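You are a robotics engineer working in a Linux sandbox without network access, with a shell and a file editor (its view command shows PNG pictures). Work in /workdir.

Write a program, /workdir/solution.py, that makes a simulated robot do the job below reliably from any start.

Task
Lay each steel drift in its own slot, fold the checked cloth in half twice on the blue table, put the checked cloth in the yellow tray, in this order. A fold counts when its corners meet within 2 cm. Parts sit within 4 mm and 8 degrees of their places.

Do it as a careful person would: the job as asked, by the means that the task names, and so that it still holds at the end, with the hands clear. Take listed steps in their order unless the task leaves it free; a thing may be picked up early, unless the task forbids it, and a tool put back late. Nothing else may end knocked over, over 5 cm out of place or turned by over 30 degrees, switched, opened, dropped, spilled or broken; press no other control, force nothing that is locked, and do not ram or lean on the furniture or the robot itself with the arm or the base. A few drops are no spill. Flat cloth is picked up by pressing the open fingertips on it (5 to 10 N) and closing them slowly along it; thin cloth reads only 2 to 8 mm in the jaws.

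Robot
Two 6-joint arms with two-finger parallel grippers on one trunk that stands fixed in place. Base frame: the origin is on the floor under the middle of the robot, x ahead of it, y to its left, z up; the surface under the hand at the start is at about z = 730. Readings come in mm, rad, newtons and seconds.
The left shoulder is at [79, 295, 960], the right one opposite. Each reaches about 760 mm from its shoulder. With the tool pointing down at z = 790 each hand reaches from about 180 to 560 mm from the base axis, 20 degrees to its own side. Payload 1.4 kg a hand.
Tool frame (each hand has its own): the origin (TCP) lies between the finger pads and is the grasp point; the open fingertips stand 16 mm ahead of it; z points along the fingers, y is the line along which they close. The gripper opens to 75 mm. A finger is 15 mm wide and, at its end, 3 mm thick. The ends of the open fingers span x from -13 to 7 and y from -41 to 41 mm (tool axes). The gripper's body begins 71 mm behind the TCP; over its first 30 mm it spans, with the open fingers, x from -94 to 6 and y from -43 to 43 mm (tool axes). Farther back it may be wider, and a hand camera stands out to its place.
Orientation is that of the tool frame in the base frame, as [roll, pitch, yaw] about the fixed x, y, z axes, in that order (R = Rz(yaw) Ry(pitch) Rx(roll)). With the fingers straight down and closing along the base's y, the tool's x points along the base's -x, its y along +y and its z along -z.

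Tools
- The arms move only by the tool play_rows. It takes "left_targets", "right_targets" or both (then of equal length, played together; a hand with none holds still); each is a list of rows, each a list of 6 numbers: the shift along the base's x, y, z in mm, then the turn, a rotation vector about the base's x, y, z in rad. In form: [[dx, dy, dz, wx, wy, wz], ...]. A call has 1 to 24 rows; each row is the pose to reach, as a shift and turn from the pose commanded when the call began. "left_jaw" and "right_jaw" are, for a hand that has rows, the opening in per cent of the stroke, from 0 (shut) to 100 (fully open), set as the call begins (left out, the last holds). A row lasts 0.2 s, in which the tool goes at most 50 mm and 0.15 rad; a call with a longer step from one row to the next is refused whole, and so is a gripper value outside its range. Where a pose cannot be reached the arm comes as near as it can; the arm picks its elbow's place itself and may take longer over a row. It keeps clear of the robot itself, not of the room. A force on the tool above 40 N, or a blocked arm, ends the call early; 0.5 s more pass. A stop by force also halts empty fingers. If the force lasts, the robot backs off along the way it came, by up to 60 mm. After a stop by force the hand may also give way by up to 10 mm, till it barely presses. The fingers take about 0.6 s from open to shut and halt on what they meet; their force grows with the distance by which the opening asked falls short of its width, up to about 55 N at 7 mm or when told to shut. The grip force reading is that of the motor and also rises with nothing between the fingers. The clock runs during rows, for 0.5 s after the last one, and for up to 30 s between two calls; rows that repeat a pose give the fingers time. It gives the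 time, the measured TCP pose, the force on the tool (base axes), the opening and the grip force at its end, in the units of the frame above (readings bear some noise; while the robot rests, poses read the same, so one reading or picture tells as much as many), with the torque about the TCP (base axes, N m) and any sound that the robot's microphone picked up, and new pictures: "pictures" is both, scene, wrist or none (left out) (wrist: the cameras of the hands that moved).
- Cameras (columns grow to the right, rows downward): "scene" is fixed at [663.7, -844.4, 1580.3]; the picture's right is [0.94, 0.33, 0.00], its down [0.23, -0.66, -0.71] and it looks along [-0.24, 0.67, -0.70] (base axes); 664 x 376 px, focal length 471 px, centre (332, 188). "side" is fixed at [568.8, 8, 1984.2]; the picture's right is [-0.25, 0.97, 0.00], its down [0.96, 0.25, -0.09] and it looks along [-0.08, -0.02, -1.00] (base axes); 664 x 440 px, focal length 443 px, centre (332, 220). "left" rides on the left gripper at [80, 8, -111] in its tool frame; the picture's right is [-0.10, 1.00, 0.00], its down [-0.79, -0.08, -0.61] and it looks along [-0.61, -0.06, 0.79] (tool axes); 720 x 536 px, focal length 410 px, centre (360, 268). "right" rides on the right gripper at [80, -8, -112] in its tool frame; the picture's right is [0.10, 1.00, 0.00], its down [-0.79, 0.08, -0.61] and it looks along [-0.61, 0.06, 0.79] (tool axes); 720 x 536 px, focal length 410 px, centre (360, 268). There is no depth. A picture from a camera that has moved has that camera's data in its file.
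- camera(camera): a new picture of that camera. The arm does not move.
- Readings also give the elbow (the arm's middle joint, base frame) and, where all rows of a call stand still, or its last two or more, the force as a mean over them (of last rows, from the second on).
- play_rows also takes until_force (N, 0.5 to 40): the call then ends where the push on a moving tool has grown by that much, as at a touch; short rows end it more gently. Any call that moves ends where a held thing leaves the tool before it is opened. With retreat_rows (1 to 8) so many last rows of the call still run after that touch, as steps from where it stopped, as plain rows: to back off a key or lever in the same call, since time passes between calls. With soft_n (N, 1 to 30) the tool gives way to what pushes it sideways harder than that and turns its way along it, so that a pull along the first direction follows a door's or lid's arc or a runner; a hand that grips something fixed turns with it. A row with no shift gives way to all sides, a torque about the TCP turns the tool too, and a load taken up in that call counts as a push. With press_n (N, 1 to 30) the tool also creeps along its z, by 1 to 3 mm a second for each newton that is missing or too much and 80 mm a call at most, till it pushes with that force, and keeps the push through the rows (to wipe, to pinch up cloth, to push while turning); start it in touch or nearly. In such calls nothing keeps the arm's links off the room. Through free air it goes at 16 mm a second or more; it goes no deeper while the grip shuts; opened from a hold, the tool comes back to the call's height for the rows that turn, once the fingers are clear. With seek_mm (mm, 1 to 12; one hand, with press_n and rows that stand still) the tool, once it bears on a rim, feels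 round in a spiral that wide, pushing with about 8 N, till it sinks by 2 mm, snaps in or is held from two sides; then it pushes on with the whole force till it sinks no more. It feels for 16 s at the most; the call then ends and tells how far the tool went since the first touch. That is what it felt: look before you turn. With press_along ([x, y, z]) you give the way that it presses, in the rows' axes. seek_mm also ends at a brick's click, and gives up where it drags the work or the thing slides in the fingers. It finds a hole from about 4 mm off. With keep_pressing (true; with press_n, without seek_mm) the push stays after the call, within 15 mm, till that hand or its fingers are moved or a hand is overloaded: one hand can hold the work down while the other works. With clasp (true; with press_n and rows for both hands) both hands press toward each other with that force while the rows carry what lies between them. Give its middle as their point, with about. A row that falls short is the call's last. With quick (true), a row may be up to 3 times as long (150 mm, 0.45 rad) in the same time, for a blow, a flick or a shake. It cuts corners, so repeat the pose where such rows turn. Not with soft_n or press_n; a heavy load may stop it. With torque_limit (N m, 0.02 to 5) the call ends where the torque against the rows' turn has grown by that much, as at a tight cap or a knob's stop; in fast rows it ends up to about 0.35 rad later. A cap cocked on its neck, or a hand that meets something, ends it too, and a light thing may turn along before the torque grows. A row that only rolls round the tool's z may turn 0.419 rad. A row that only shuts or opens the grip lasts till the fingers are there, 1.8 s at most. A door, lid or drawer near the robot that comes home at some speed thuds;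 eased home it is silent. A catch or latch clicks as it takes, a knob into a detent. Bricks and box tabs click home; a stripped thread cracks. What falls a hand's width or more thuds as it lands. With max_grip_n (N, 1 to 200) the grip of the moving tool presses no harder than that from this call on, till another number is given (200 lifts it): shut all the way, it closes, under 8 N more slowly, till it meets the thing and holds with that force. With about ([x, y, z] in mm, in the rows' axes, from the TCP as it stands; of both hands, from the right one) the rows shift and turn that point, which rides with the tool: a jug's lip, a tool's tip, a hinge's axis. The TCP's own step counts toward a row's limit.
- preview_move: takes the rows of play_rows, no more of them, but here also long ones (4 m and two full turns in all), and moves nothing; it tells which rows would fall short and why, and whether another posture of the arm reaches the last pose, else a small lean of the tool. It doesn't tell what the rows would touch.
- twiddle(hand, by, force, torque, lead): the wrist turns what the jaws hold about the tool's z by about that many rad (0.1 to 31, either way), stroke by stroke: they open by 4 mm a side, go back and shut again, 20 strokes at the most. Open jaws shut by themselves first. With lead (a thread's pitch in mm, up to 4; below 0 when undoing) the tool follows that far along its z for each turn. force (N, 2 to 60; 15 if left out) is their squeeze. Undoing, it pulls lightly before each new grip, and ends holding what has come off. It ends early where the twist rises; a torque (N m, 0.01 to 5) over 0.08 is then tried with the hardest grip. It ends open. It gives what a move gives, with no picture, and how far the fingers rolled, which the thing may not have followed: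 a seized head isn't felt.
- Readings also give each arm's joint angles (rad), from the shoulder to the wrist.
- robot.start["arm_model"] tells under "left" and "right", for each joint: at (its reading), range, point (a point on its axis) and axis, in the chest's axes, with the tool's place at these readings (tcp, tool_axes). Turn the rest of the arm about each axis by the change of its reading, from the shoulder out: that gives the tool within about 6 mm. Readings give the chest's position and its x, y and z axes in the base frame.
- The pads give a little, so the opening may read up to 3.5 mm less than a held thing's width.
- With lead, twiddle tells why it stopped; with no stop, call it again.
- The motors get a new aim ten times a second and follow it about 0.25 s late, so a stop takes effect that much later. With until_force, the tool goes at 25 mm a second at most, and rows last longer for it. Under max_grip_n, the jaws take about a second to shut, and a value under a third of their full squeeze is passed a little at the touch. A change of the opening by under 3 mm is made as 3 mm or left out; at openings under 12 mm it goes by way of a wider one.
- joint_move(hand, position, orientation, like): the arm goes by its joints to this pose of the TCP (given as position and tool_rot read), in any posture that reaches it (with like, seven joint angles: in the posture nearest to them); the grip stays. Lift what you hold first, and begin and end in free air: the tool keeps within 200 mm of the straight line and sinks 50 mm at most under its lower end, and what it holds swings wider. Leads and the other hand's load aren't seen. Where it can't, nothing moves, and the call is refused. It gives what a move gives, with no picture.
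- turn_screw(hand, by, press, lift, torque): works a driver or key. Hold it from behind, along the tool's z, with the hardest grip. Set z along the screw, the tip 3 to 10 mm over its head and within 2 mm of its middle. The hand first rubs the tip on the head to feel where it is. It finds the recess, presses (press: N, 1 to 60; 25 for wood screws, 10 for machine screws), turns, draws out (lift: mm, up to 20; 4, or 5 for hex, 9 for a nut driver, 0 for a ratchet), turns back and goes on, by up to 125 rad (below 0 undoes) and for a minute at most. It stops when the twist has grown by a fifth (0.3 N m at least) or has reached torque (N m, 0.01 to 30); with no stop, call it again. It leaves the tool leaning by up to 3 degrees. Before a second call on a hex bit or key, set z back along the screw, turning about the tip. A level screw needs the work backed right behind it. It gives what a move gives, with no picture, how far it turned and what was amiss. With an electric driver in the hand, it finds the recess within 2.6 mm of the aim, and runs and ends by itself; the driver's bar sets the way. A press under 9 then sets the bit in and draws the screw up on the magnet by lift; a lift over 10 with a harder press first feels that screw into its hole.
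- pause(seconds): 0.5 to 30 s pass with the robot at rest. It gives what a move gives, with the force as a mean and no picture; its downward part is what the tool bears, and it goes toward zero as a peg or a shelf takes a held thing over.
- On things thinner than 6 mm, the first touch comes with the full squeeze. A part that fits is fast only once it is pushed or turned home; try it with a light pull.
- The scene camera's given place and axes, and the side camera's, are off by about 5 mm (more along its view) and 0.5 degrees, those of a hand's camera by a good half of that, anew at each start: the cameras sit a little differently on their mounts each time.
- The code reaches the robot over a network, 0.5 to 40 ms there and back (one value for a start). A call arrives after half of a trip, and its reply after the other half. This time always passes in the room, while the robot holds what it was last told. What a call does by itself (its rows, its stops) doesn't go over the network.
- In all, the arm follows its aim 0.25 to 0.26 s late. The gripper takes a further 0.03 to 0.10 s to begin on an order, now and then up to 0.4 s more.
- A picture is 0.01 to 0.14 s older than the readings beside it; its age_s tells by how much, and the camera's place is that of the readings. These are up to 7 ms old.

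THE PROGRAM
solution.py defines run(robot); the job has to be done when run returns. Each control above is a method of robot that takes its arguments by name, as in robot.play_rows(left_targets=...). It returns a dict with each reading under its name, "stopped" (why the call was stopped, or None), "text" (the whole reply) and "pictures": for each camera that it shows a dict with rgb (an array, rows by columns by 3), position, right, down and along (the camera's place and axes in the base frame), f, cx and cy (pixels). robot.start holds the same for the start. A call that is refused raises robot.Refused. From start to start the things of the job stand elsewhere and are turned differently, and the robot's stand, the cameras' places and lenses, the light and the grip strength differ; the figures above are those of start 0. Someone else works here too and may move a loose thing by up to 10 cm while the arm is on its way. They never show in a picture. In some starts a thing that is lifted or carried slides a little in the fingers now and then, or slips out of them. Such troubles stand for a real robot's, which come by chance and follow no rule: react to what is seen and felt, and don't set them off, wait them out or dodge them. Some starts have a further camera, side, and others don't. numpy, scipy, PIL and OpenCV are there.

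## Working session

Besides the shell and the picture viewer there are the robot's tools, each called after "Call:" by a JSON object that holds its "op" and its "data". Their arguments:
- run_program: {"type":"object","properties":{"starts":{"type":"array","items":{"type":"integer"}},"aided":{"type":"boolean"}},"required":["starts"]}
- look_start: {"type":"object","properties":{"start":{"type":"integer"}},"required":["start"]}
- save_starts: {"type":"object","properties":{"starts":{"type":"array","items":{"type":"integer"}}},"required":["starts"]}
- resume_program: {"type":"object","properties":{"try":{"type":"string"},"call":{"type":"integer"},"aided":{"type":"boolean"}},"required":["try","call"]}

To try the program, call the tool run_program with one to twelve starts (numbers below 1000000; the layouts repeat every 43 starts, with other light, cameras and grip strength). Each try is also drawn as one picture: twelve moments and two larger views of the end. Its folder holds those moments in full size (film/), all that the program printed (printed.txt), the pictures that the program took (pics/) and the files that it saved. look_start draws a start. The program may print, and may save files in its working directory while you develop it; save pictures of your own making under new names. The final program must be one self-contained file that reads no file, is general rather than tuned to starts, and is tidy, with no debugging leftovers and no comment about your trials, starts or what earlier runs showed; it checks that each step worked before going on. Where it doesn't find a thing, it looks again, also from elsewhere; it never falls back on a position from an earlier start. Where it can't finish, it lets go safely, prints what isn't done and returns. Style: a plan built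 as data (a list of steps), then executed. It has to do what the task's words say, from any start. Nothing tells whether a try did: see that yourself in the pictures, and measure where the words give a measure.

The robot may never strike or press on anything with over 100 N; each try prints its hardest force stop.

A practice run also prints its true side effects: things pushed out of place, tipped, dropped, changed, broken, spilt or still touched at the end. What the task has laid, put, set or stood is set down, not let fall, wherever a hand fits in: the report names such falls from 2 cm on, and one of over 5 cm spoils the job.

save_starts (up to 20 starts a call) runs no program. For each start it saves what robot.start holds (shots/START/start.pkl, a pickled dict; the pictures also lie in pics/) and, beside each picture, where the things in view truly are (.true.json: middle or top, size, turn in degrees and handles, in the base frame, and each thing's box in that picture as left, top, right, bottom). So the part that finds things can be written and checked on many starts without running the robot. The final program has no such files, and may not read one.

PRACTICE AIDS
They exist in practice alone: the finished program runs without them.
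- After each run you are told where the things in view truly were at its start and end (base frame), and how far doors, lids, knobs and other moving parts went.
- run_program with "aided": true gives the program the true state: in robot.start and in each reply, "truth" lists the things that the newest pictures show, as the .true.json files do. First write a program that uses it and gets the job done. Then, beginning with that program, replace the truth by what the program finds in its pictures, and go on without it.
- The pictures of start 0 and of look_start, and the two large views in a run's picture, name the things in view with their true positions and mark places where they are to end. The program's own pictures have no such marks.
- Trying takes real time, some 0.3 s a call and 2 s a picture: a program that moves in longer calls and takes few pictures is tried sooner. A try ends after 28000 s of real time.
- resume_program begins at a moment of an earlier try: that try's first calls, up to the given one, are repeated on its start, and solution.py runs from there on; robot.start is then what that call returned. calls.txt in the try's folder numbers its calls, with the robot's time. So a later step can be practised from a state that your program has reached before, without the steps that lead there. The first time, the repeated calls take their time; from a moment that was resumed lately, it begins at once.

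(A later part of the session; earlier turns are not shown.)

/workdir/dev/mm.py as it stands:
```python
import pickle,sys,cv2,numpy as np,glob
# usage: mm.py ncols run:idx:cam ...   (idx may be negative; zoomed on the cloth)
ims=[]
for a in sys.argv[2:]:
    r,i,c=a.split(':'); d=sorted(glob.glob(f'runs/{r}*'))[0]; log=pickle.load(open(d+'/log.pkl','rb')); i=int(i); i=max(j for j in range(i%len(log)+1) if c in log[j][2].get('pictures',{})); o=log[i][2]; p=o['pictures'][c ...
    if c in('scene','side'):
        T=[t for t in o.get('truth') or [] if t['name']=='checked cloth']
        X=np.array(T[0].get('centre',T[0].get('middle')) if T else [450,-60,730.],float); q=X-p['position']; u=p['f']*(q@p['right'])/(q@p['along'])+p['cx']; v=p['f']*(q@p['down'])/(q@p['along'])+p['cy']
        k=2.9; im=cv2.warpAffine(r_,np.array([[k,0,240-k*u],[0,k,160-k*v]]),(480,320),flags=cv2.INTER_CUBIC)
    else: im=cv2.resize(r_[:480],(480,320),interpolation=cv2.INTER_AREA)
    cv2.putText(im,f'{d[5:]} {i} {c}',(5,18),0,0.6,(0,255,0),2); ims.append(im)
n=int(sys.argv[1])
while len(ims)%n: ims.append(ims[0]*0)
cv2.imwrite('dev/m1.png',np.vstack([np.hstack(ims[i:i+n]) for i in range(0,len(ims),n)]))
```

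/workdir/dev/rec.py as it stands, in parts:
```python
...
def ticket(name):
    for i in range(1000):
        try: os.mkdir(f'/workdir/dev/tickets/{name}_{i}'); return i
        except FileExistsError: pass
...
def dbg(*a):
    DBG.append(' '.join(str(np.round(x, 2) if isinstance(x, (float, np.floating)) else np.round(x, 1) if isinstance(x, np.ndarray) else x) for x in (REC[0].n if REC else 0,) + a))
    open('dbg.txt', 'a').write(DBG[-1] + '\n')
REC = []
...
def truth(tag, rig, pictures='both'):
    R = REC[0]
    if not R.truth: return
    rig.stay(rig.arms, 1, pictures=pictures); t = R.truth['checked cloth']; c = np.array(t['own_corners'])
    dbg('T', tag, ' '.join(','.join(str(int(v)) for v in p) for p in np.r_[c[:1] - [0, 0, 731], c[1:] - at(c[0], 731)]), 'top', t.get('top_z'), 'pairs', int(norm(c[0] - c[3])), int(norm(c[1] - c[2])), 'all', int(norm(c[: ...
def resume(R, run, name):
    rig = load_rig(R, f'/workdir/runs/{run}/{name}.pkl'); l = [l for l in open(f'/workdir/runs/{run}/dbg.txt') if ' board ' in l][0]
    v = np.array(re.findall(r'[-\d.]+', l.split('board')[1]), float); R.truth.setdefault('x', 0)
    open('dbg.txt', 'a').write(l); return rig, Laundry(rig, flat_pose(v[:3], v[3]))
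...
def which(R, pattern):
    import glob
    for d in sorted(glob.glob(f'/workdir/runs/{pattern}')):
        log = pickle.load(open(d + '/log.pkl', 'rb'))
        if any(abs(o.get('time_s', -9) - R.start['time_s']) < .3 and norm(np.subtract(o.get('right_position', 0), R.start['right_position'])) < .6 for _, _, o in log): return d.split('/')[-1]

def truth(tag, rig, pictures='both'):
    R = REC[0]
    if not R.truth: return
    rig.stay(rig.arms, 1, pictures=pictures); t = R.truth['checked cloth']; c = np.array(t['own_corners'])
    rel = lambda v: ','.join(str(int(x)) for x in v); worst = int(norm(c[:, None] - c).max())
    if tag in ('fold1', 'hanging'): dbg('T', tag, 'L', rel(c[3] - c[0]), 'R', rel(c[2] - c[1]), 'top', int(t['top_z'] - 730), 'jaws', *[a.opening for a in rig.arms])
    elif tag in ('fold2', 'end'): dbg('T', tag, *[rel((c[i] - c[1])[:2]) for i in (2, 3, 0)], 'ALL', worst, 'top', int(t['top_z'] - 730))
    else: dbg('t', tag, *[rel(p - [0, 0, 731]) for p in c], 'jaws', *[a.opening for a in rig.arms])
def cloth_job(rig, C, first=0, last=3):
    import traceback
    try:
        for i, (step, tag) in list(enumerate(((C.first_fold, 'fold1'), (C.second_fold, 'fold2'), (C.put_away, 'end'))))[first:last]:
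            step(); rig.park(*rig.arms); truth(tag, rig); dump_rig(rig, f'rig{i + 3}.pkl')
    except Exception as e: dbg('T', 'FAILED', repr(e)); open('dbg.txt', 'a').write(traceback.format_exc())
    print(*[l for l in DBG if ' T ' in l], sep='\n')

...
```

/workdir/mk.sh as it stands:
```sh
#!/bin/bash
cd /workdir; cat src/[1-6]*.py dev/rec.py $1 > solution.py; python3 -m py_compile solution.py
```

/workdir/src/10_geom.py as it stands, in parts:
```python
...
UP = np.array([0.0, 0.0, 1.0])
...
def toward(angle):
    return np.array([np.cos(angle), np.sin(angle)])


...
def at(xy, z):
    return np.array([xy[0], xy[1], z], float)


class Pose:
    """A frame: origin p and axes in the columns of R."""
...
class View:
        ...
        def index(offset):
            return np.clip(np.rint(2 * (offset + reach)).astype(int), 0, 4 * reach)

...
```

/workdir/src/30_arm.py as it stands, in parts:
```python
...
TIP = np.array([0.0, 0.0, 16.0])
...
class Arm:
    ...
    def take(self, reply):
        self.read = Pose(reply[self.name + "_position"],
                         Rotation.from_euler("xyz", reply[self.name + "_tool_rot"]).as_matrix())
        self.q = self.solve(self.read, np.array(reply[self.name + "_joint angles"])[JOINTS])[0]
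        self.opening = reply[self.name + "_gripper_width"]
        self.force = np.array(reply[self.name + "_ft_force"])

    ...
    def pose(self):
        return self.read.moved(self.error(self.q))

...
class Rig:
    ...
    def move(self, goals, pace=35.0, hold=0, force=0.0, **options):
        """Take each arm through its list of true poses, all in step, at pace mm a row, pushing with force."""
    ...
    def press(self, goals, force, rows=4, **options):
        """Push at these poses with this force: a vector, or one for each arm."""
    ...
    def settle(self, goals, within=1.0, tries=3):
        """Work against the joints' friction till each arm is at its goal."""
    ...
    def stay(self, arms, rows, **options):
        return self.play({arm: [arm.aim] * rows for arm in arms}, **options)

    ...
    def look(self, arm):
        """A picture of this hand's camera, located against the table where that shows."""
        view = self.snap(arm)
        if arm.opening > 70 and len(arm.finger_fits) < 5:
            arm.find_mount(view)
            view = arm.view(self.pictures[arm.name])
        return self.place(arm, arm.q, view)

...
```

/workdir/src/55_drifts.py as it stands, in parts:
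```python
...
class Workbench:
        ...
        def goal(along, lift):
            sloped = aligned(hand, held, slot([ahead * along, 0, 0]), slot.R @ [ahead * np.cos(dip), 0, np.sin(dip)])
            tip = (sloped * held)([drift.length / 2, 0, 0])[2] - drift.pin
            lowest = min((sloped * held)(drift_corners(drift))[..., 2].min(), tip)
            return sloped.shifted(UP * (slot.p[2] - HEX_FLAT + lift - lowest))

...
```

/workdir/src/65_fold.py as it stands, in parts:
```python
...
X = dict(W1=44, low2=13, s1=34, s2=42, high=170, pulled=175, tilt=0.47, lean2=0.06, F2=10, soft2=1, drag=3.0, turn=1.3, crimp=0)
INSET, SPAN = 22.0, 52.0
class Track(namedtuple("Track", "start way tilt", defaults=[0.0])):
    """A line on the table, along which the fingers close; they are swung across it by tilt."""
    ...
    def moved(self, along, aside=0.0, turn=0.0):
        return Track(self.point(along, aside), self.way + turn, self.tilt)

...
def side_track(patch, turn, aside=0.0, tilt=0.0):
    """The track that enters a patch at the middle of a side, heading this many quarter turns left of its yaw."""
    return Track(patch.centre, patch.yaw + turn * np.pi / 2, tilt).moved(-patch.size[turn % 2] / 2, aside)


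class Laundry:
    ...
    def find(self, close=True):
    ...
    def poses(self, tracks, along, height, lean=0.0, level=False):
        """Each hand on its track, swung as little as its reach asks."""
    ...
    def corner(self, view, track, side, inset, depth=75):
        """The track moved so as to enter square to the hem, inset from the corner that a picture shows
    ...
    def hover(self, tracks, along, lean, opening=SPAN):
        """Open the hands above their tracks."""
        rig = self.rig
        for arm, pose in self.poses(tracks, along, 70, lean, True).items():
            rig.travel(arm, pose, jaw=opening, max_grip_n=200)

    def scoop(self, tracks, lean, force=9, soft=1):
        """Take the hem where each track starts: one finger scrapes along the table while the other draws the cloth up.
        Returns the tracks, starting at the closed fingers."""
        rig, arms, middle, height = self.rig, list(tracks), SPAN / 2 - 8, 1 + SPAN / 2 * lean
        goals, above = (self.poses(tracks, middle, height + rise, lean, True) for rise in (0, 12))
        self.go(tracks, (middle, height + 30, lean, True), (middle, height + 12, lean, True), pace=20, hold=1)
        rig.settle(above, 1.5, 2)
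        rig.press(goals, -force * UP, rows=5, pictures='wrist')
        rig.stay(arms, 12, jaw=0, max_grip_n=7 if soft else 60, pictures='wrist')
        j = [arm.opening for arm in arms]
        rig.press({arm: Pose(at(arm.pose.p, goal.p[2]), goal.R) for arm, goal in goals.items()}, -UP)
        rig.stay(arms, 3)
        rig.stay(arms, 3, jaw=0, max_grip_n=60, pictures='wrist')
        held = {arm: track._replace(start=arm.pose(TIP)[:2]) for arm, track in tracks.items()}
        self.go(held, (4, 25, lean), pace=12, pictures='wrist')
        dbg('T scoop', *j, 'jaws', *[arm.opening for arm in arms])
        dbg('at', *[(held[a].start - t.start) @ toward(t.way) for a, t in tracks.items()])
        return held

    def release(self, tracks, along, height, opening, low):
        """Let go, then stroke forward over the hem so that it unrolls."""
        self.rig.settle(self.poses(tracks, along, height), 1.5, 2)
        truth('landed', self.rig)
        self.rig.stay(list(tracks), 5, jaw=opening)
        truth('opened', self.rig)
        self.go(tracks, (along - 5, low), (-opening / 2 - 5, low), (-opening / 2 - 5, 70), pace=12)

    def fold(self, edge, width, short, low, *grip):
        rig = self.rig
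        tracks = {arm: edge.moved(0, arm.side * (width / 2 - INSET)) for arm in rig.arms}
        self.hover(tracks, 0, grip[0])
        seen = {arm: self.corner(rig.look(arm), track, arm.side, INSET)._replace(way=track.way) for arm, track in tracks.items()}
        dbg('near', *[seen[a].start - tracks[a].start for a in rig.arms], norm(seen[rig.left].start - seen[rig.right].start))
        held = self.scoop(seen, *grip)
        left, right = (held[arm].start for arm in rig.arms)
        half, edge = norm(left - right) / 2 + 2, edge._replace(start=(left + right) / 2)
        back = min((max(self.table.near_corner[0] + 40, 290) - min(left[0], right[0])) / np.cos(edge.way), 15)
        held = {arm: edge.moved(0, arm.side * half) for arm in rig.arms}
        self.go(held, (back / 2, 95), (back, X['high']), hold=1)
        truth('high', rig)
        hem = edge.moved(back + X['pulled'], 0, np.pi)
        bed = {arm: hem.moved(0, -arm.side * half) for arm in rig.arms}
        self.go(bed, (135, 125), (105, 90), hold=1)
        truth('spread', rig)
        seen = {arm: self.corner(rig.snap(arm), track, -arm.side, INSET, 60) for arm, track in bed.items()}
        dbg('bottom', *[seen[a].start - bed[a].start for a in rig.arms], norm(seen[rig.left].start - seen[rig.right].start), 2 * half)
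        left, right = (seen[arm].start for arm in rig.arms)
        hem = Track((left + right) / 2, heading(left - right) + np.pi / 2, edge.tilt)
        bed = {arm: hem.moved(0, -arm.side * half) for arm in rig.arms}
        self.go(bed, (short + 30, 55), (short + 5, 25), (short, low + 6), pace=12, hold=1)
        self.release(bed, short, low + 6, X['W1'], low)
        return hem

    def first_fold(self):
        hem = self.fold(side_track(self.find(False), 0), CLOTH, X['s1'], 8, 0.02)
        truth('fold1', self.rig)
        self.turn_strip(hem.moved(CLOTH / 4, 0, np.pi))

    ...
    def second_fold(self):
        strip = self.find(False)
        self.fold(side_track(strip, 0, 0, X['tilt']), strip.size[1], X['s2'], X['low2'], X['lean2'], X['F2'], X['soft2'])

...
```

View /workdir/dev/m1.png

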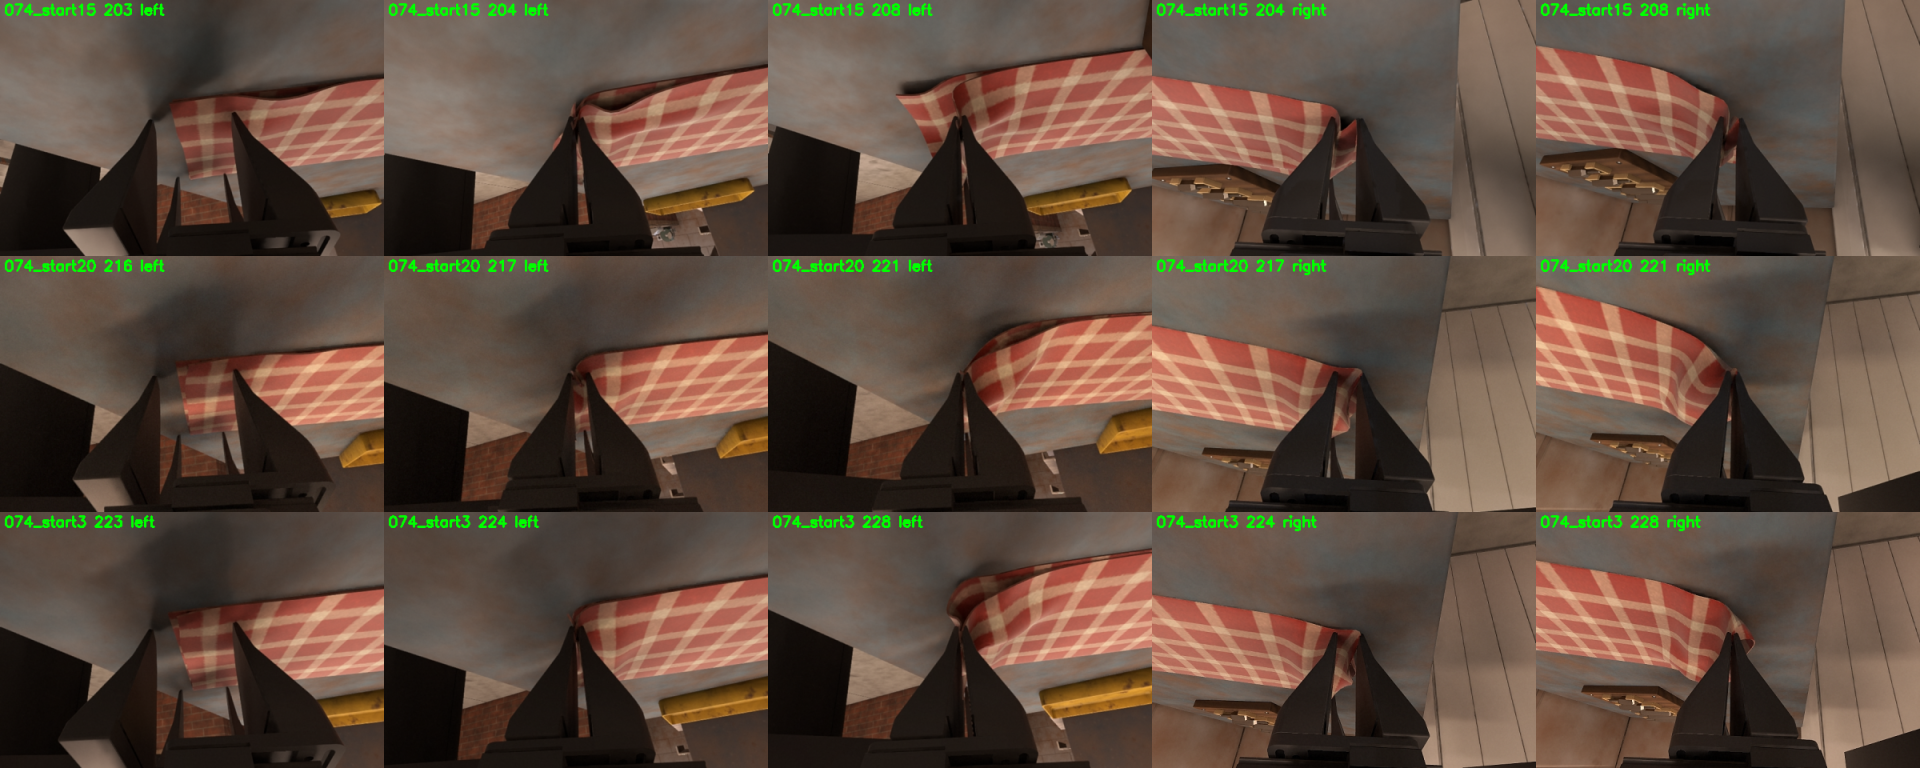

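```bash
cd /workdir; cat > dev/e34.py <<'E'
def cs(rig, pictures='scene'):
    rig.stay(rig.arms, 1, pictures=pictures); return np.array(REC[0].truth['checked cloth']['own_corners'])
def grab(C, tracks, W, gap, F, t, mode):
    rig = C.rig; arms = rig.arms; inner = W - gap
    def at_(w, rise=0, lean=None):
        lean = min(t / w, 0.25) if lean is None else lean
        return C.poses(tracks, W / 2 - gap + (W - w) / 4, 1 + w / 2 * lean + rise, lean, True)
    rig.move({a: [at_(W, 30)[a], at_(W, 12)[a]] for a in arms}, pace=20, hold=1, jaw=W, max_grip_n=200)
    rig.settle(at_(W, 12), 1.5, 2); rig.press(at_(W), -F * UP, rows=5); j = []
    if mode == 'step':
        for w in (W - 14, 30, 18):
            rig.press(at_(w), -F * UP, rows=2, jaw=w); j.append(round(arms[0].opening))
        rig.stay(arms, 1, pictures='wrist'); goals = at_(18)
        rig.stay(arms, 4, jaw=0, max_grip_n=60)
    else:
        goals = at_(W); rig.stay(arms, 14 if mode == 'soft' else 6, jaw=0, max_grip_n=7 if mode == 'soft' else 60, pictures='wrist')
    j = [a.opening for a in arms]
    rig.press({a: Pose(at(a.pose.p, goals[a].p[2]), goals[a].R) for a in arms}, -UP); rig.stay(arms, 3); rig.stay(arms, 3, jaw=0, max_grip_n=60)
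    return {a: tr._replace(start=a.pose(TIP)[:2]) for a, tr in tracks.items()}, j
TR = [[(52, 8, 10, 3, 'step'), (70, 8, 10, 3, 'step'), (70, 8, 10, 3, 'full'), (52, 8, 10, 3, 'full'), (70, 8, 6, 3, 'soft'), (52, 8, 6, 4.5, 'step')] * 2]
def go(R):
    run = which(R, '074_start*'); rig, C = resume(R, run, 'rig3')
    for a in rig.arms: a.take(R.start); a.aim = a.read
    k = ticket('u'); home = None
    for T in np.roll(np.array(TR[0], object), -k, 0):
      try:
        strip = C.find(False)
        if home is None: home = strip.centre
        if (home - strip.centre) @ toward(strip.yaw) > 20:
            tr = {rig.right: Track(strip.centre, strip.yaw).moved(50, 0, np.pi / 2)}; d = (home - strip.centre) @ toward(strip.yaw) + 12
            C.go(tr, (0, 60), (0, 15), jaw=40, max_grip_n=200, pace=30); rig.press(C.poses(tr, 0, 3), -3 * UP); tr = {rig.right: tr[rig.right].moved(0, -d)}
            C.go(tr, (0, 3), pace=10, hold=2, force=-3 * UP); C.go(tr, (0, 20), (0, 80)); strip = C.find(False)
        c0 = cs(rig); top = R.truth['checked cloth']['top_z'] - 730; u = toward(strip.yaw)
        edge = side_track(strip, 0, 0, 0.47); tracks = {a: edge.moved(0, a.side * (80 - INSET)) for a in rig.arms}
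        C.hover(tracks, 0, 0.06)
        seen = {a: C.corner(rig.look(a), t, a.side, INSET)._replace(way=t.way) for a, t in tracks.items()}
        held, j = grab(C, seen, *T); n = R.n
        C.go(held, (2, 25, .05), (8, 60, .05), pace=12); c = cs(rig, 'wrist'); jj = [a.opening for a in rig.arms]; tip = rig.left.pose(TIP)
        print(n, tuple(T), 'before', int((c0[0] - c0[3])[:2] @ u), int(top), 'jaws', *j, '>', *jj, 'z top/bot', *(c[[0, 3], 2] - tip[2]).round().astype(int), 's', *(316 - (c[[1, 2], :2] - tip[:2]) @ u - 12).round().astype(int), 'OK' if min(c[[0, 3], 2]) > 755 and jj[1] > 1 else 'LOST')
        C.go(held, (0, 30), (-8, 16), pace=12, hold=1); rig.stay(rig.arms, 5, jaw=60); C.go(held, (-15, 35), (-10, 90))
      except Trouble as e: print(e); break
E
./mk.sh dev/e34.py; grep -h "T fold1" runs/074_start{15,20,3,33,14}/dbg.txt | cut -c1-50
```

```text
184 T fold1 L -1,-2,2 R 1,2,3 top 8
193 T fold1 L -1,1,2 R -2,1,3 top 8
198 T fold1 L 0,-8,2 R -2,3,3 top 7
207 T fold1 L 7,-4,2 R -3,0,3 top 7
205 T fold1 L 1,-5,2 R -2,4,4 top 8
213 T fold1 L 5,-2,2 R -4,0,4 top 8
263 T fold1 L -1,1,1 R 2,4,6 top 7
272 T fold1 L -2,-1,1 R -3,2,6 top 7
190 T fold1 L -1,-7,2 R -8,3,2 top 16
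198 T fold1 L 6,-5,2 R -6,-4,2 top 15
```

Call:
{"op": "resume_program", "data": {"try": "074_start15", "call": 193, "aided": true}}

```text
start 15: the program ran to its end; ended at 945 s after 300 calls; force stops 1, the hardest at 40 N; side effects: none; picture: runs/075_start15/film.png
truly, at the start (base frame, mm): long drift middle [309.0, 207.0, 738.0], turned -90.0 degrees; medium drift middle [432.0, 151.0, 738.0], turned 84.0 degrees; short drift middle [485.0, 90.0, 738.0], turned -90.0 degrees; stubby drift middle [552.0, 370.0, 738.0], turned -169.0 degrees; tiny drift middle [386.0, 50.0, 738.0], turned -167.0 degrees; checked cloth middle [574.0, -138.0, 731.0], its own corners [[404.0, 4.0, 731.0], [435.0, -310.0, 731.0], [747.0, -280.0, 731.0], [718.0, 34.0, 731.0]], 100% lying open; blue table top [595.0, -65.0, 730.0], turned -90.0 degrees; yellow tray top [439.0, -448.0, 734.0], turned -93.0 degrees; yellow tray middle [439.0, -448.0, 745.0], turned -93.0 degrees
truly, at the end (base frame, mm): long drift middle [629.0, 286.0, 754.0], turned 0.0 degrees; medium drift middle [629.0, 239.0, 754.0], turned 0.0 degrees; short drift middle [629.0, 190.0, 754.0], turned 1.0 degrees; stubby drift middle [629.0, 141.0, 754.0], turned -178.0 degrees; tiny drift middle [629.0, 94.0, 754.0], turned 180.0 degrees; checked cloth middle [468.0, -6.0, 733.0], its own corners [[347.0, 68.0, 732.0], [606.0, 74.0, 743.0], [630.0, 69.0, 731.0], [322.0, 66.0, 736.0]], 51% lying open; blue table top [595.0, -65.0, 730.0], turned -90.0 degrees; yellow tray top [439.0, -448.0, 734.0], turned -93.0 degrees; yellow tray middle [439.0, -448.0, 745.0], turned -93.0 degrees
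truly, parts that move: door turns from 0 (shut) to 100 (open) degrees: 0 at the start, 0 to 0 on the way, 0 at the end
  STOP 14 stopped in row 3 (right hand): the held thing left the tool; the commanded pose is now the measured one
19 (52, 8, 10, 3, 'step') before -1 8 jaws 2.4 2.7 > 2.4 2.7 z top/bot 8 -55 s 47 43 LOST
  STOP 44 stopped in row 3 (left hand): the held thing left the tool; the commanded pose is now the measured one
49 (70, 8, 10, 3, 'step') before 0 14 jaws 2.4 3.4 > 2.4 3.4 z top/bot -2 -52 s 71 67 LOST
69 (70, 8, 10, 3, 'full') before 10 24 jaws 3.6 4.1 > 3.2 3.8 z top/bot 7 -14 s 77 72 OK
95 (52, 8, 10, 3, 'full') before 8 22 jaws 2.9 6.6 > 2.9 6.2 z top/bot 2 5 s 54 50 OK
121 (70, 8, 6, 3, 'soft') before 7 24 jaws 13.9 15.4 > 2.5 4.1 z top/bot 11 -3 s 71 64 OK
145 (52, 8, 6, 4.5, 'step') before -8 15 jaws 3.4 2.4 > 3.4 2.2 z top/bot 0 -14 s 60 48 OK
  STOP 167 stopped in row 4 (right hand): the force on the tool passed its limit at 40 N (the readings are from after the stop); the commanded pose is now the measured one
  STOP 169 stopped in row 3 (left hand): the held thing left the tool; the commanded pose is now the measured one
175 (52, 8, 10, 3, 'step') before -6 16 jaws 3.4 8.0 > 3.4 2.0 z top/bot 3 8 s 55 43 OK
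199 (70, 8, 10, 3, 'step') before -9 18 jaws 8.5 2.9 > 3.6 2.9 z top/bot 8 20 s 73 62 OK
225 (70, 8, 10, 3, 'full') before -11 22 jaws 4.1 3.4 > 3.9 3.2 z top/bot 1 0 s 80 70 OK
245 (52, 8, 10, 3, 'full') before -3 31 jaws 2.9 3.8 > 2.8 3.6 z top/bot 9 16 s 77 63 OK
271 (70, 8, 6, 3, 'soft') before -2 28 jaws 10.1 15.8 > 2.5 3.8 z top/bot 9 16 s 82 66 OK
295 (52, 8, 6, 4.5, 'step') before 3 27 jaws 2.8 10.8 > 2.7 10.6 z top/bot -4 -57 s 85 60 LOST
```

```bash
cd /workdir; python3 - <<'E'
s=open('src/65_fold.py').read()
a=s.index("    def scoop(self"); b=s.index("    def release(self")
s=s[:a]+'''    def scoop(self, tracks, span, thick, force=9, soft=0):
        """Take the hem where each track starts: one finger scrapes along the table while the other draws the cloth up.
        Returns the tracks, starting at the closed fingers."""
        rig, arms, middle, height, lean = self.rig, list(tracks), span / 2 - 8, 1 + thick / 2, thick / span
        goals, above = (self.poses(tracks, middle, height + rise, lean, True) for rise in (0, 12))
        self.go(tracks, (middle, height + 30, lean, True), (middle, height + 12, lean, True), pace=20, hold=1, jaw=span)
        rig.settle(above, 1.5, 2)
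        rig.press(goals, -force * UP, rows=5, pictures='wrist')
        rig.stay(arms, 12 if soft else 6, jaw=0, max_grip_n=7 if soft else 60, pictures='wrist')
        j = [arm.opening for arm in arms]
        rig.press({arm: Pose(at(arm.pose.p, goal.p[2]), goal.R) for arm, goal in goals.items()}, -UP)
        rig.stay(arms, 3)
        rig.stay(arms, 3, jaw=0, max_grip_n=60, pictures='wrist')
        held = {arm: track._replace(start=arm.pose(TIP)[:2]) for arm, track in tracks.items()}
        self.go(held, (4, 25, lean), pace=12, pictures='wrist')
        dbg('T scoop', *j, 'jaws', *[arm.opening for arm in arms])
        dbg('at', *[(held[a].start - t.start) @ toward(t.way) for a, t in tracks.items()])
        return held

'''+s[b:]
s=s.replace("self.hover(tracks, 0, grip[0])","self.hover(tracks, 0, 0.0)")
s=s.replace("X['s1'], 8, 0.02)","X['s1'], 8, SPAN, 1, 9, X['soft1'])").replace("X['lean2'], X['F2'], X['soft2'])","X['W2'], 3, X['F2'], X['soft2'])")
s=s.replace("s2=42,","s2=55, W2=66, soft1=1,").replace("soft2=1","soft2=0")
open('src/65_fold.py','w').write(s)
E
cat > dev/e35.py <<'E'
def go(R):
    run = which(R, '074_start*'); rig, C = resume(R, run, 'rig3'); print(run)
    for a in rig.arms: a.take(R.start); a.aim = a.read
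    cloth_job(rig, C, 1, 2)
E
./mk.sh dev/e35.py; grep -h -E "high|spread|landed|opened| at |bottom" runs/074_start12/dbg.txt | head -6; python3 dev/mm.py 4 074_start12:164:right 074_start12:165:right 074_start12:169:right 074_start12:169:left 074_start12:179:right 074_start12:181:right 074_start12:181:left 074_start12:183:scene;  python3 -c "
import cv2; im=cv2.imread('dev/m1.png'); cv2.imwrite('dev/m1.png',cv2.resize(im,None,fx=.8,fy=.8,interpolation=cv2.INTER_AREA))"
```

```text
169 at 22.16 18.09
171 t high 358,46,172 368,-253,177 562,-248,0 514,62,0 jaws 1.8 1.8
173 t spread 425,51,95 436,-248,98 557,-251,2 515,63,0 jaws 1.8 1.8
175 bottom [-15.5  -1.1] [2.6 6.1] 262.57 267.78
179 t landed 479,54,17 510,-243,23 560,-251,2 518,57,0 jaws 1.8 1.8
181 t opened 476,35,54 535,-233,42 560,-251,0 516,60,0 jaws 43.8 44.4
```

View /workdir/dev/m1.png

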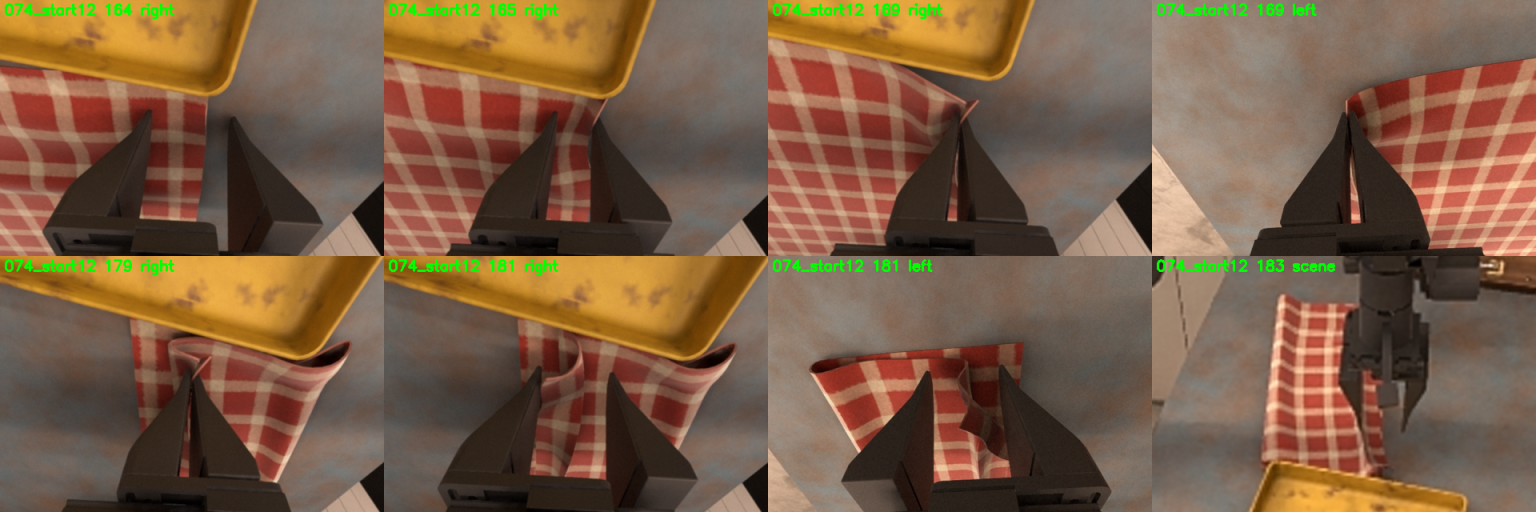

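Call:
{"op": "resume_program", "data": {"try": "074_start15", "call": 193, "aided": true}}

```text
start 15: the program ran to its end; ended at 413 s after 30 calls; force stops 0; side effects: none; picture: runs/076_start15/film.png
truly, at the start (base frame, mm): long drift middle [309.0, 207.0, 738.0], turned -90.0 degrees; medium drift middle [432.0, 151.0, 738.0], turned 84.0 degrees; short drift middle [485.0, 90.0, 738.0], turned -90.0 degrees; stubby drift middle [552.0, 370.0, 738.0], turned -169.0 degrees; tiny drift middle [386.0, 50.0, 738.0], turned -167.0 degrees; checked cloth middle [574.0, -138.0, 731.0], its own corners [[404.0, 4.0, 731.0], [435.0, -310.0, 731.0], [747.0, -280.0, 731.0], [718.0, 34.0, 731.0]], 100% lying open; blue table top [595.0, -65.0, 730.0], turned -90.0 degrees; yellow tray top [439.0, -448.0, 734.0], turned -93.0 degrees; yellow tray middle [439.0, -448.0, 745.0], turned -93.0 degrees
truly, at the end (base frame, mm): long drift middle [629.0, 286.0, 754.0], turned 0.0 degrees; medium drift middle [629.0, 239.0, 754.0], turned 0.0 degrees; short drift middle [629.0, 190.0, 754.0], turned 1.0 degrees; stubby drift middle [629.0, 141.0, 754.0], turned -178.0 degrees; tiny drift middle [629.0, 94.0, 754.0], turned 180.0 degrees; checked cloth middle [496.0, 16.0, 737.0], its own corners [[607.0, 19.0, 748.0], [593.0, 45.0, 740.0], [596.0, 41.0, 731.0], [557.0, 56.0, 741.0]], 27% lying open; blue table top [595.0, -65.0, 730.0], turned -90.0 degrees; yellow tray top [439.0, -448.0, 734.0], turned -93.0 degrees; yellow tray middle [439.0, -448.0, 745.0], turned -93.0 degrees; door middle [-149.0, 472.0, 999.0], turned to 0.0 degrees (shut 0.0, open 100.0)
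truly, parts that move: door turns from 0 (shut) to 100 (open) degrees: 0 at the start, 0 to 0 on the way, 0 at the end
074_start15
15 T scoop 3.8 3.9 jaws 2.9 3.8
30 T fold2 50,-37,7 36,-11,-1 39,-15,-10 ALL 62 top 36
```

Call:
{"op": "resume_program", "data": {"try": "074_start3", "call": 213, "aided": true}}

```text
start 3: the program ran to its end; ended at 453 s after 28 calls; force stops 0; side effects: none; picture: runs/077_start3/film.png
truly, at the start (base frame, mm): long drift middle [367.0, 248.0, 738.0], turned 93.0 degrees; medium drift middle [320.0, 302.0, 738.0], turned -84.0 degrees; short drift middle [415.0, 275.0, 738.0], turned -85.0 degrees; stubby drift middle [533.0, 467.0, 738.0], turned -60.0 degrees; tiny drift middle [438.0, 168.0, 738.0], turned -88.0 degrees; checked cloth middle [435.0, -31.0, 731.0], its own corners [[257.0, 101.0, 731.0], [307.0, -211.0, 731.0], [617.0, -162.0, 731.0], [568.0, 150.0, 731.0]], 100% lying open; blue table top [545.0, 35.0, 730.0], turned -90.0 degrees; yellow tray top [479.0, -329.0, 734.0], turned -90.0 degrees; yellow tray middle [479.0, -329.0, 745.0], turned -90.0 degrees
truly, at the end (base frame, mm): long drift middle [579.0, 386.0, 754.0], turned 0.0 degrees; medium drift middle [579.0, 338.0, 754.0], turned 0.0 degrees; short drift middle [579.0, 290.0, 754.0], turned 0.0 degrees; stubby drift middle [579.0, 242.0, 754.0], turned 180.0 degrees; tiny drift middle [579.0, 194.0, 754.0], turned 0.0 degrees; checked cloth middle [410.0, 15.0, 733.0], its own corners [[504.0, 58.0, 733.0], [502.0, 62.0, 733.0], [506.0, 63.0, 731.0], [497.0, 60.0, 745.0]], 27% lying open; blue table top [545.0, 35.0, 730.0], turned -90.0 degrees; yellow tray top [479.0, -329.0, 734.0], turned -90.0 degrees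; yellow tray middle [479.0, -329.0, 745.0], turned -90.0 degrees
074_start3
14 T scoop 7.4 4.0 jaws 7.1 3.7
28 T fold2 7,-2,-12 5,2,-12 9,3,-14 ALL 16 top 19
```

Call:
{"op": "resume_program", "data": {"try": "074_start33", "call": 272, "aided": true}}

```text
start 33: the program ran to its end; ended at 537 s after 30 calls; force stops 0; side effects: none; picture: runs/078_start33/film.png
truly, at the start (base frame, mm): long drift middle [395.0, 266.0, 738.0], turned -91.0 degrees; medium drift middle [386.0, 436.0, 738.0], turned 67.0 degrees; short drift middle [496.0, 245.0, 738.0], turned -88.0 degrees; stubby drift middle [335.0, 284.0, 738.0], turned 84.0 degrees; tiny drift middle [487.0, 463.0, 738.0], turned -118.0 degrees; checked cloth middle [586.0, 34.0, 731.0], its own corners [[435.0, 196.0, 731.0], [427.0, -120.0, 731.0], [740.0, -128.0, 731.0], [750.0, 187.0, 731.0]], 100% lying open; blue table top [595.0, 85.0, 730.0], turned -90.0 degrees; yellow tray top [474.0, -305.0, 734.0], turned -86.0 degrees; yellow tray middle [474.0, -305.0, 745.0], turned -86.0 degrees
truly, at the end (base frame, mm): long drift middle [629.0, 436.0, 754.0], turned 0.0 degrees; medium drift middle [629.0, 387.0, 754.0], turned 0.0 degrees; short drift middle [629.0, 340.0, 754.0], turned 0.0 degrees; stubby drift middle [629.0, 291.0, 754.0], turned 0.0 degrees; tiny drift middle [631.0, 243.0, 754.0], turned -180.0 degrees; checked cloth middle [465.0, 6.0, 738.0], its own corners [[525.0, 58.0, 736.0], [556.0, 68.0, 736.0], [559.0, 66.0, 731.0], [410.0, -35.0, 770.0]], 26% lying open; blue table top [595.0, 85.0, 730.0], turned -90.0 degrees; yellow tray top [474.0, -305.0, 734.0], turned -86.0 degrees; yellow tray middle [474.0, -305.0, 745.0], turned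 -86.0 degrees
074_start33
15 T scoop 6.5 6.0 jaws 2.3 3.6
30 T fold2 115,93,-34 146,103,-34 149,101,-39 ALL 184 top 44
```

```bash
cd /workdir; grep -h -E "high|spread|landed|opened| at |bottom" runs/07[678]*/dbg.txt | cut -c1-100; cat dev/zz.py | head -20; python3 dev/mm.py 5 076_start15:11:left 076_start15:15:left 076_start15:21:left 076_start15:25:left 076_start15:27:left  076_start15:30:scene 078_start33:10:left 078_start33:11:left 078_start33:14:left 078_start33:15:left 077_start3:9:left 077_start3:10:left 077_start3:14:left 077_start3:23:left 077_start3:25:left;  python3 -c "
import cv2; im=cv2.imread('dev/m1.png'); cv2.imwrite('dev/m1.png',cv2.resize(im,None,fx=.8,fy=.8,interpolation=cv2.INTER_AREA))"
```

```text
15 at 25.69 24.04
17 t high 413,136,168 564,64,5 566,63,0 414,136,164 jaws 2.9 3.8
19 t spread 474,106,90 564,64,5 566,63,0 475,106,86 jaws 2.9 3.8
21 bottom [-8.5  1.1] [-4.3 -0.5] 112.21 112.65
25 t landed 505,81,10 546,76,20 553,69,0 491,76,22 jaws 2.9 3.8
27 t opened 484,74,46 546,73,18 553,69,0 455,75,13 jaws 44.2 43.8
14 at 26.22 23.53
16 t high 348,113,174 502,60,4 506,61,0 347,114,167 jaws 7.1 3.7
18 t spread 411,87,95 502,60,4 506,61,0 411,87,88 jaws 7.1 3.7
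20 bottom [-13.3   1. ] [-6.2 11.4] 106.78 118.99
23 t landed 449,73,25 501,62,4 506,62,0 449,74,19 jaws 7.1 3.7
25 t opened 460,75,31 502,62,4 506,63,0 456,77,28 jaws 44.0 43.7
15 at 25.91 23.5
17 t high 389,105,172 545,72,6 548,71,0 324,-13,89 jaws 2.3 3.6
19 t spread 455,81,92 545,72,6 548,71,0 360,-26,50 jaws 2.3 3.6
21 bottom [-16.1  -7.4] [ 1.2 13.7] 92.15 117.04
25 t landed 489,66,18 545,72,6 548,71,0 405,-44,39 jaws 2.3 3.6
27 t opened 473,66,5 545,72,6 548,71,0 405,-43,41 jaws 44.2 43.7
import pickle,cv2,numpy as np,sys,glob
# usage: zz.py ncols run:idx:cam ...  (zoom on the fingertips)
ims=[]
for a in sys.argv[2:]:
    r,i,c=a.split(':'); d=sorted(glob.glob(f'runs/{r}*'))[0]; log=pickle.load(open(d+'/log.pkl','rb')); i=int(i)
    while c not in log[i][2].get('pictures',{}): i-=1
    im=cv2.resize(log[i][2]['pictures'][c]['rgb'][60:345,170:550,::-1],(380,285),interpolation=cv2.INTER_CUBIC)
    cv2.putText(im,f'{r} {i}',(5,18),0,0.6,(0,255,0),2); ims.append(im)
n=int(sys.argv[1])
while len(ims)%n: ims.append(ims[0]*0)
cv2.imwrite('dev/m1.png',np.vstack([np.hstack(ims[i:i+n]) for i in range(0,len(ims),n)]))
```

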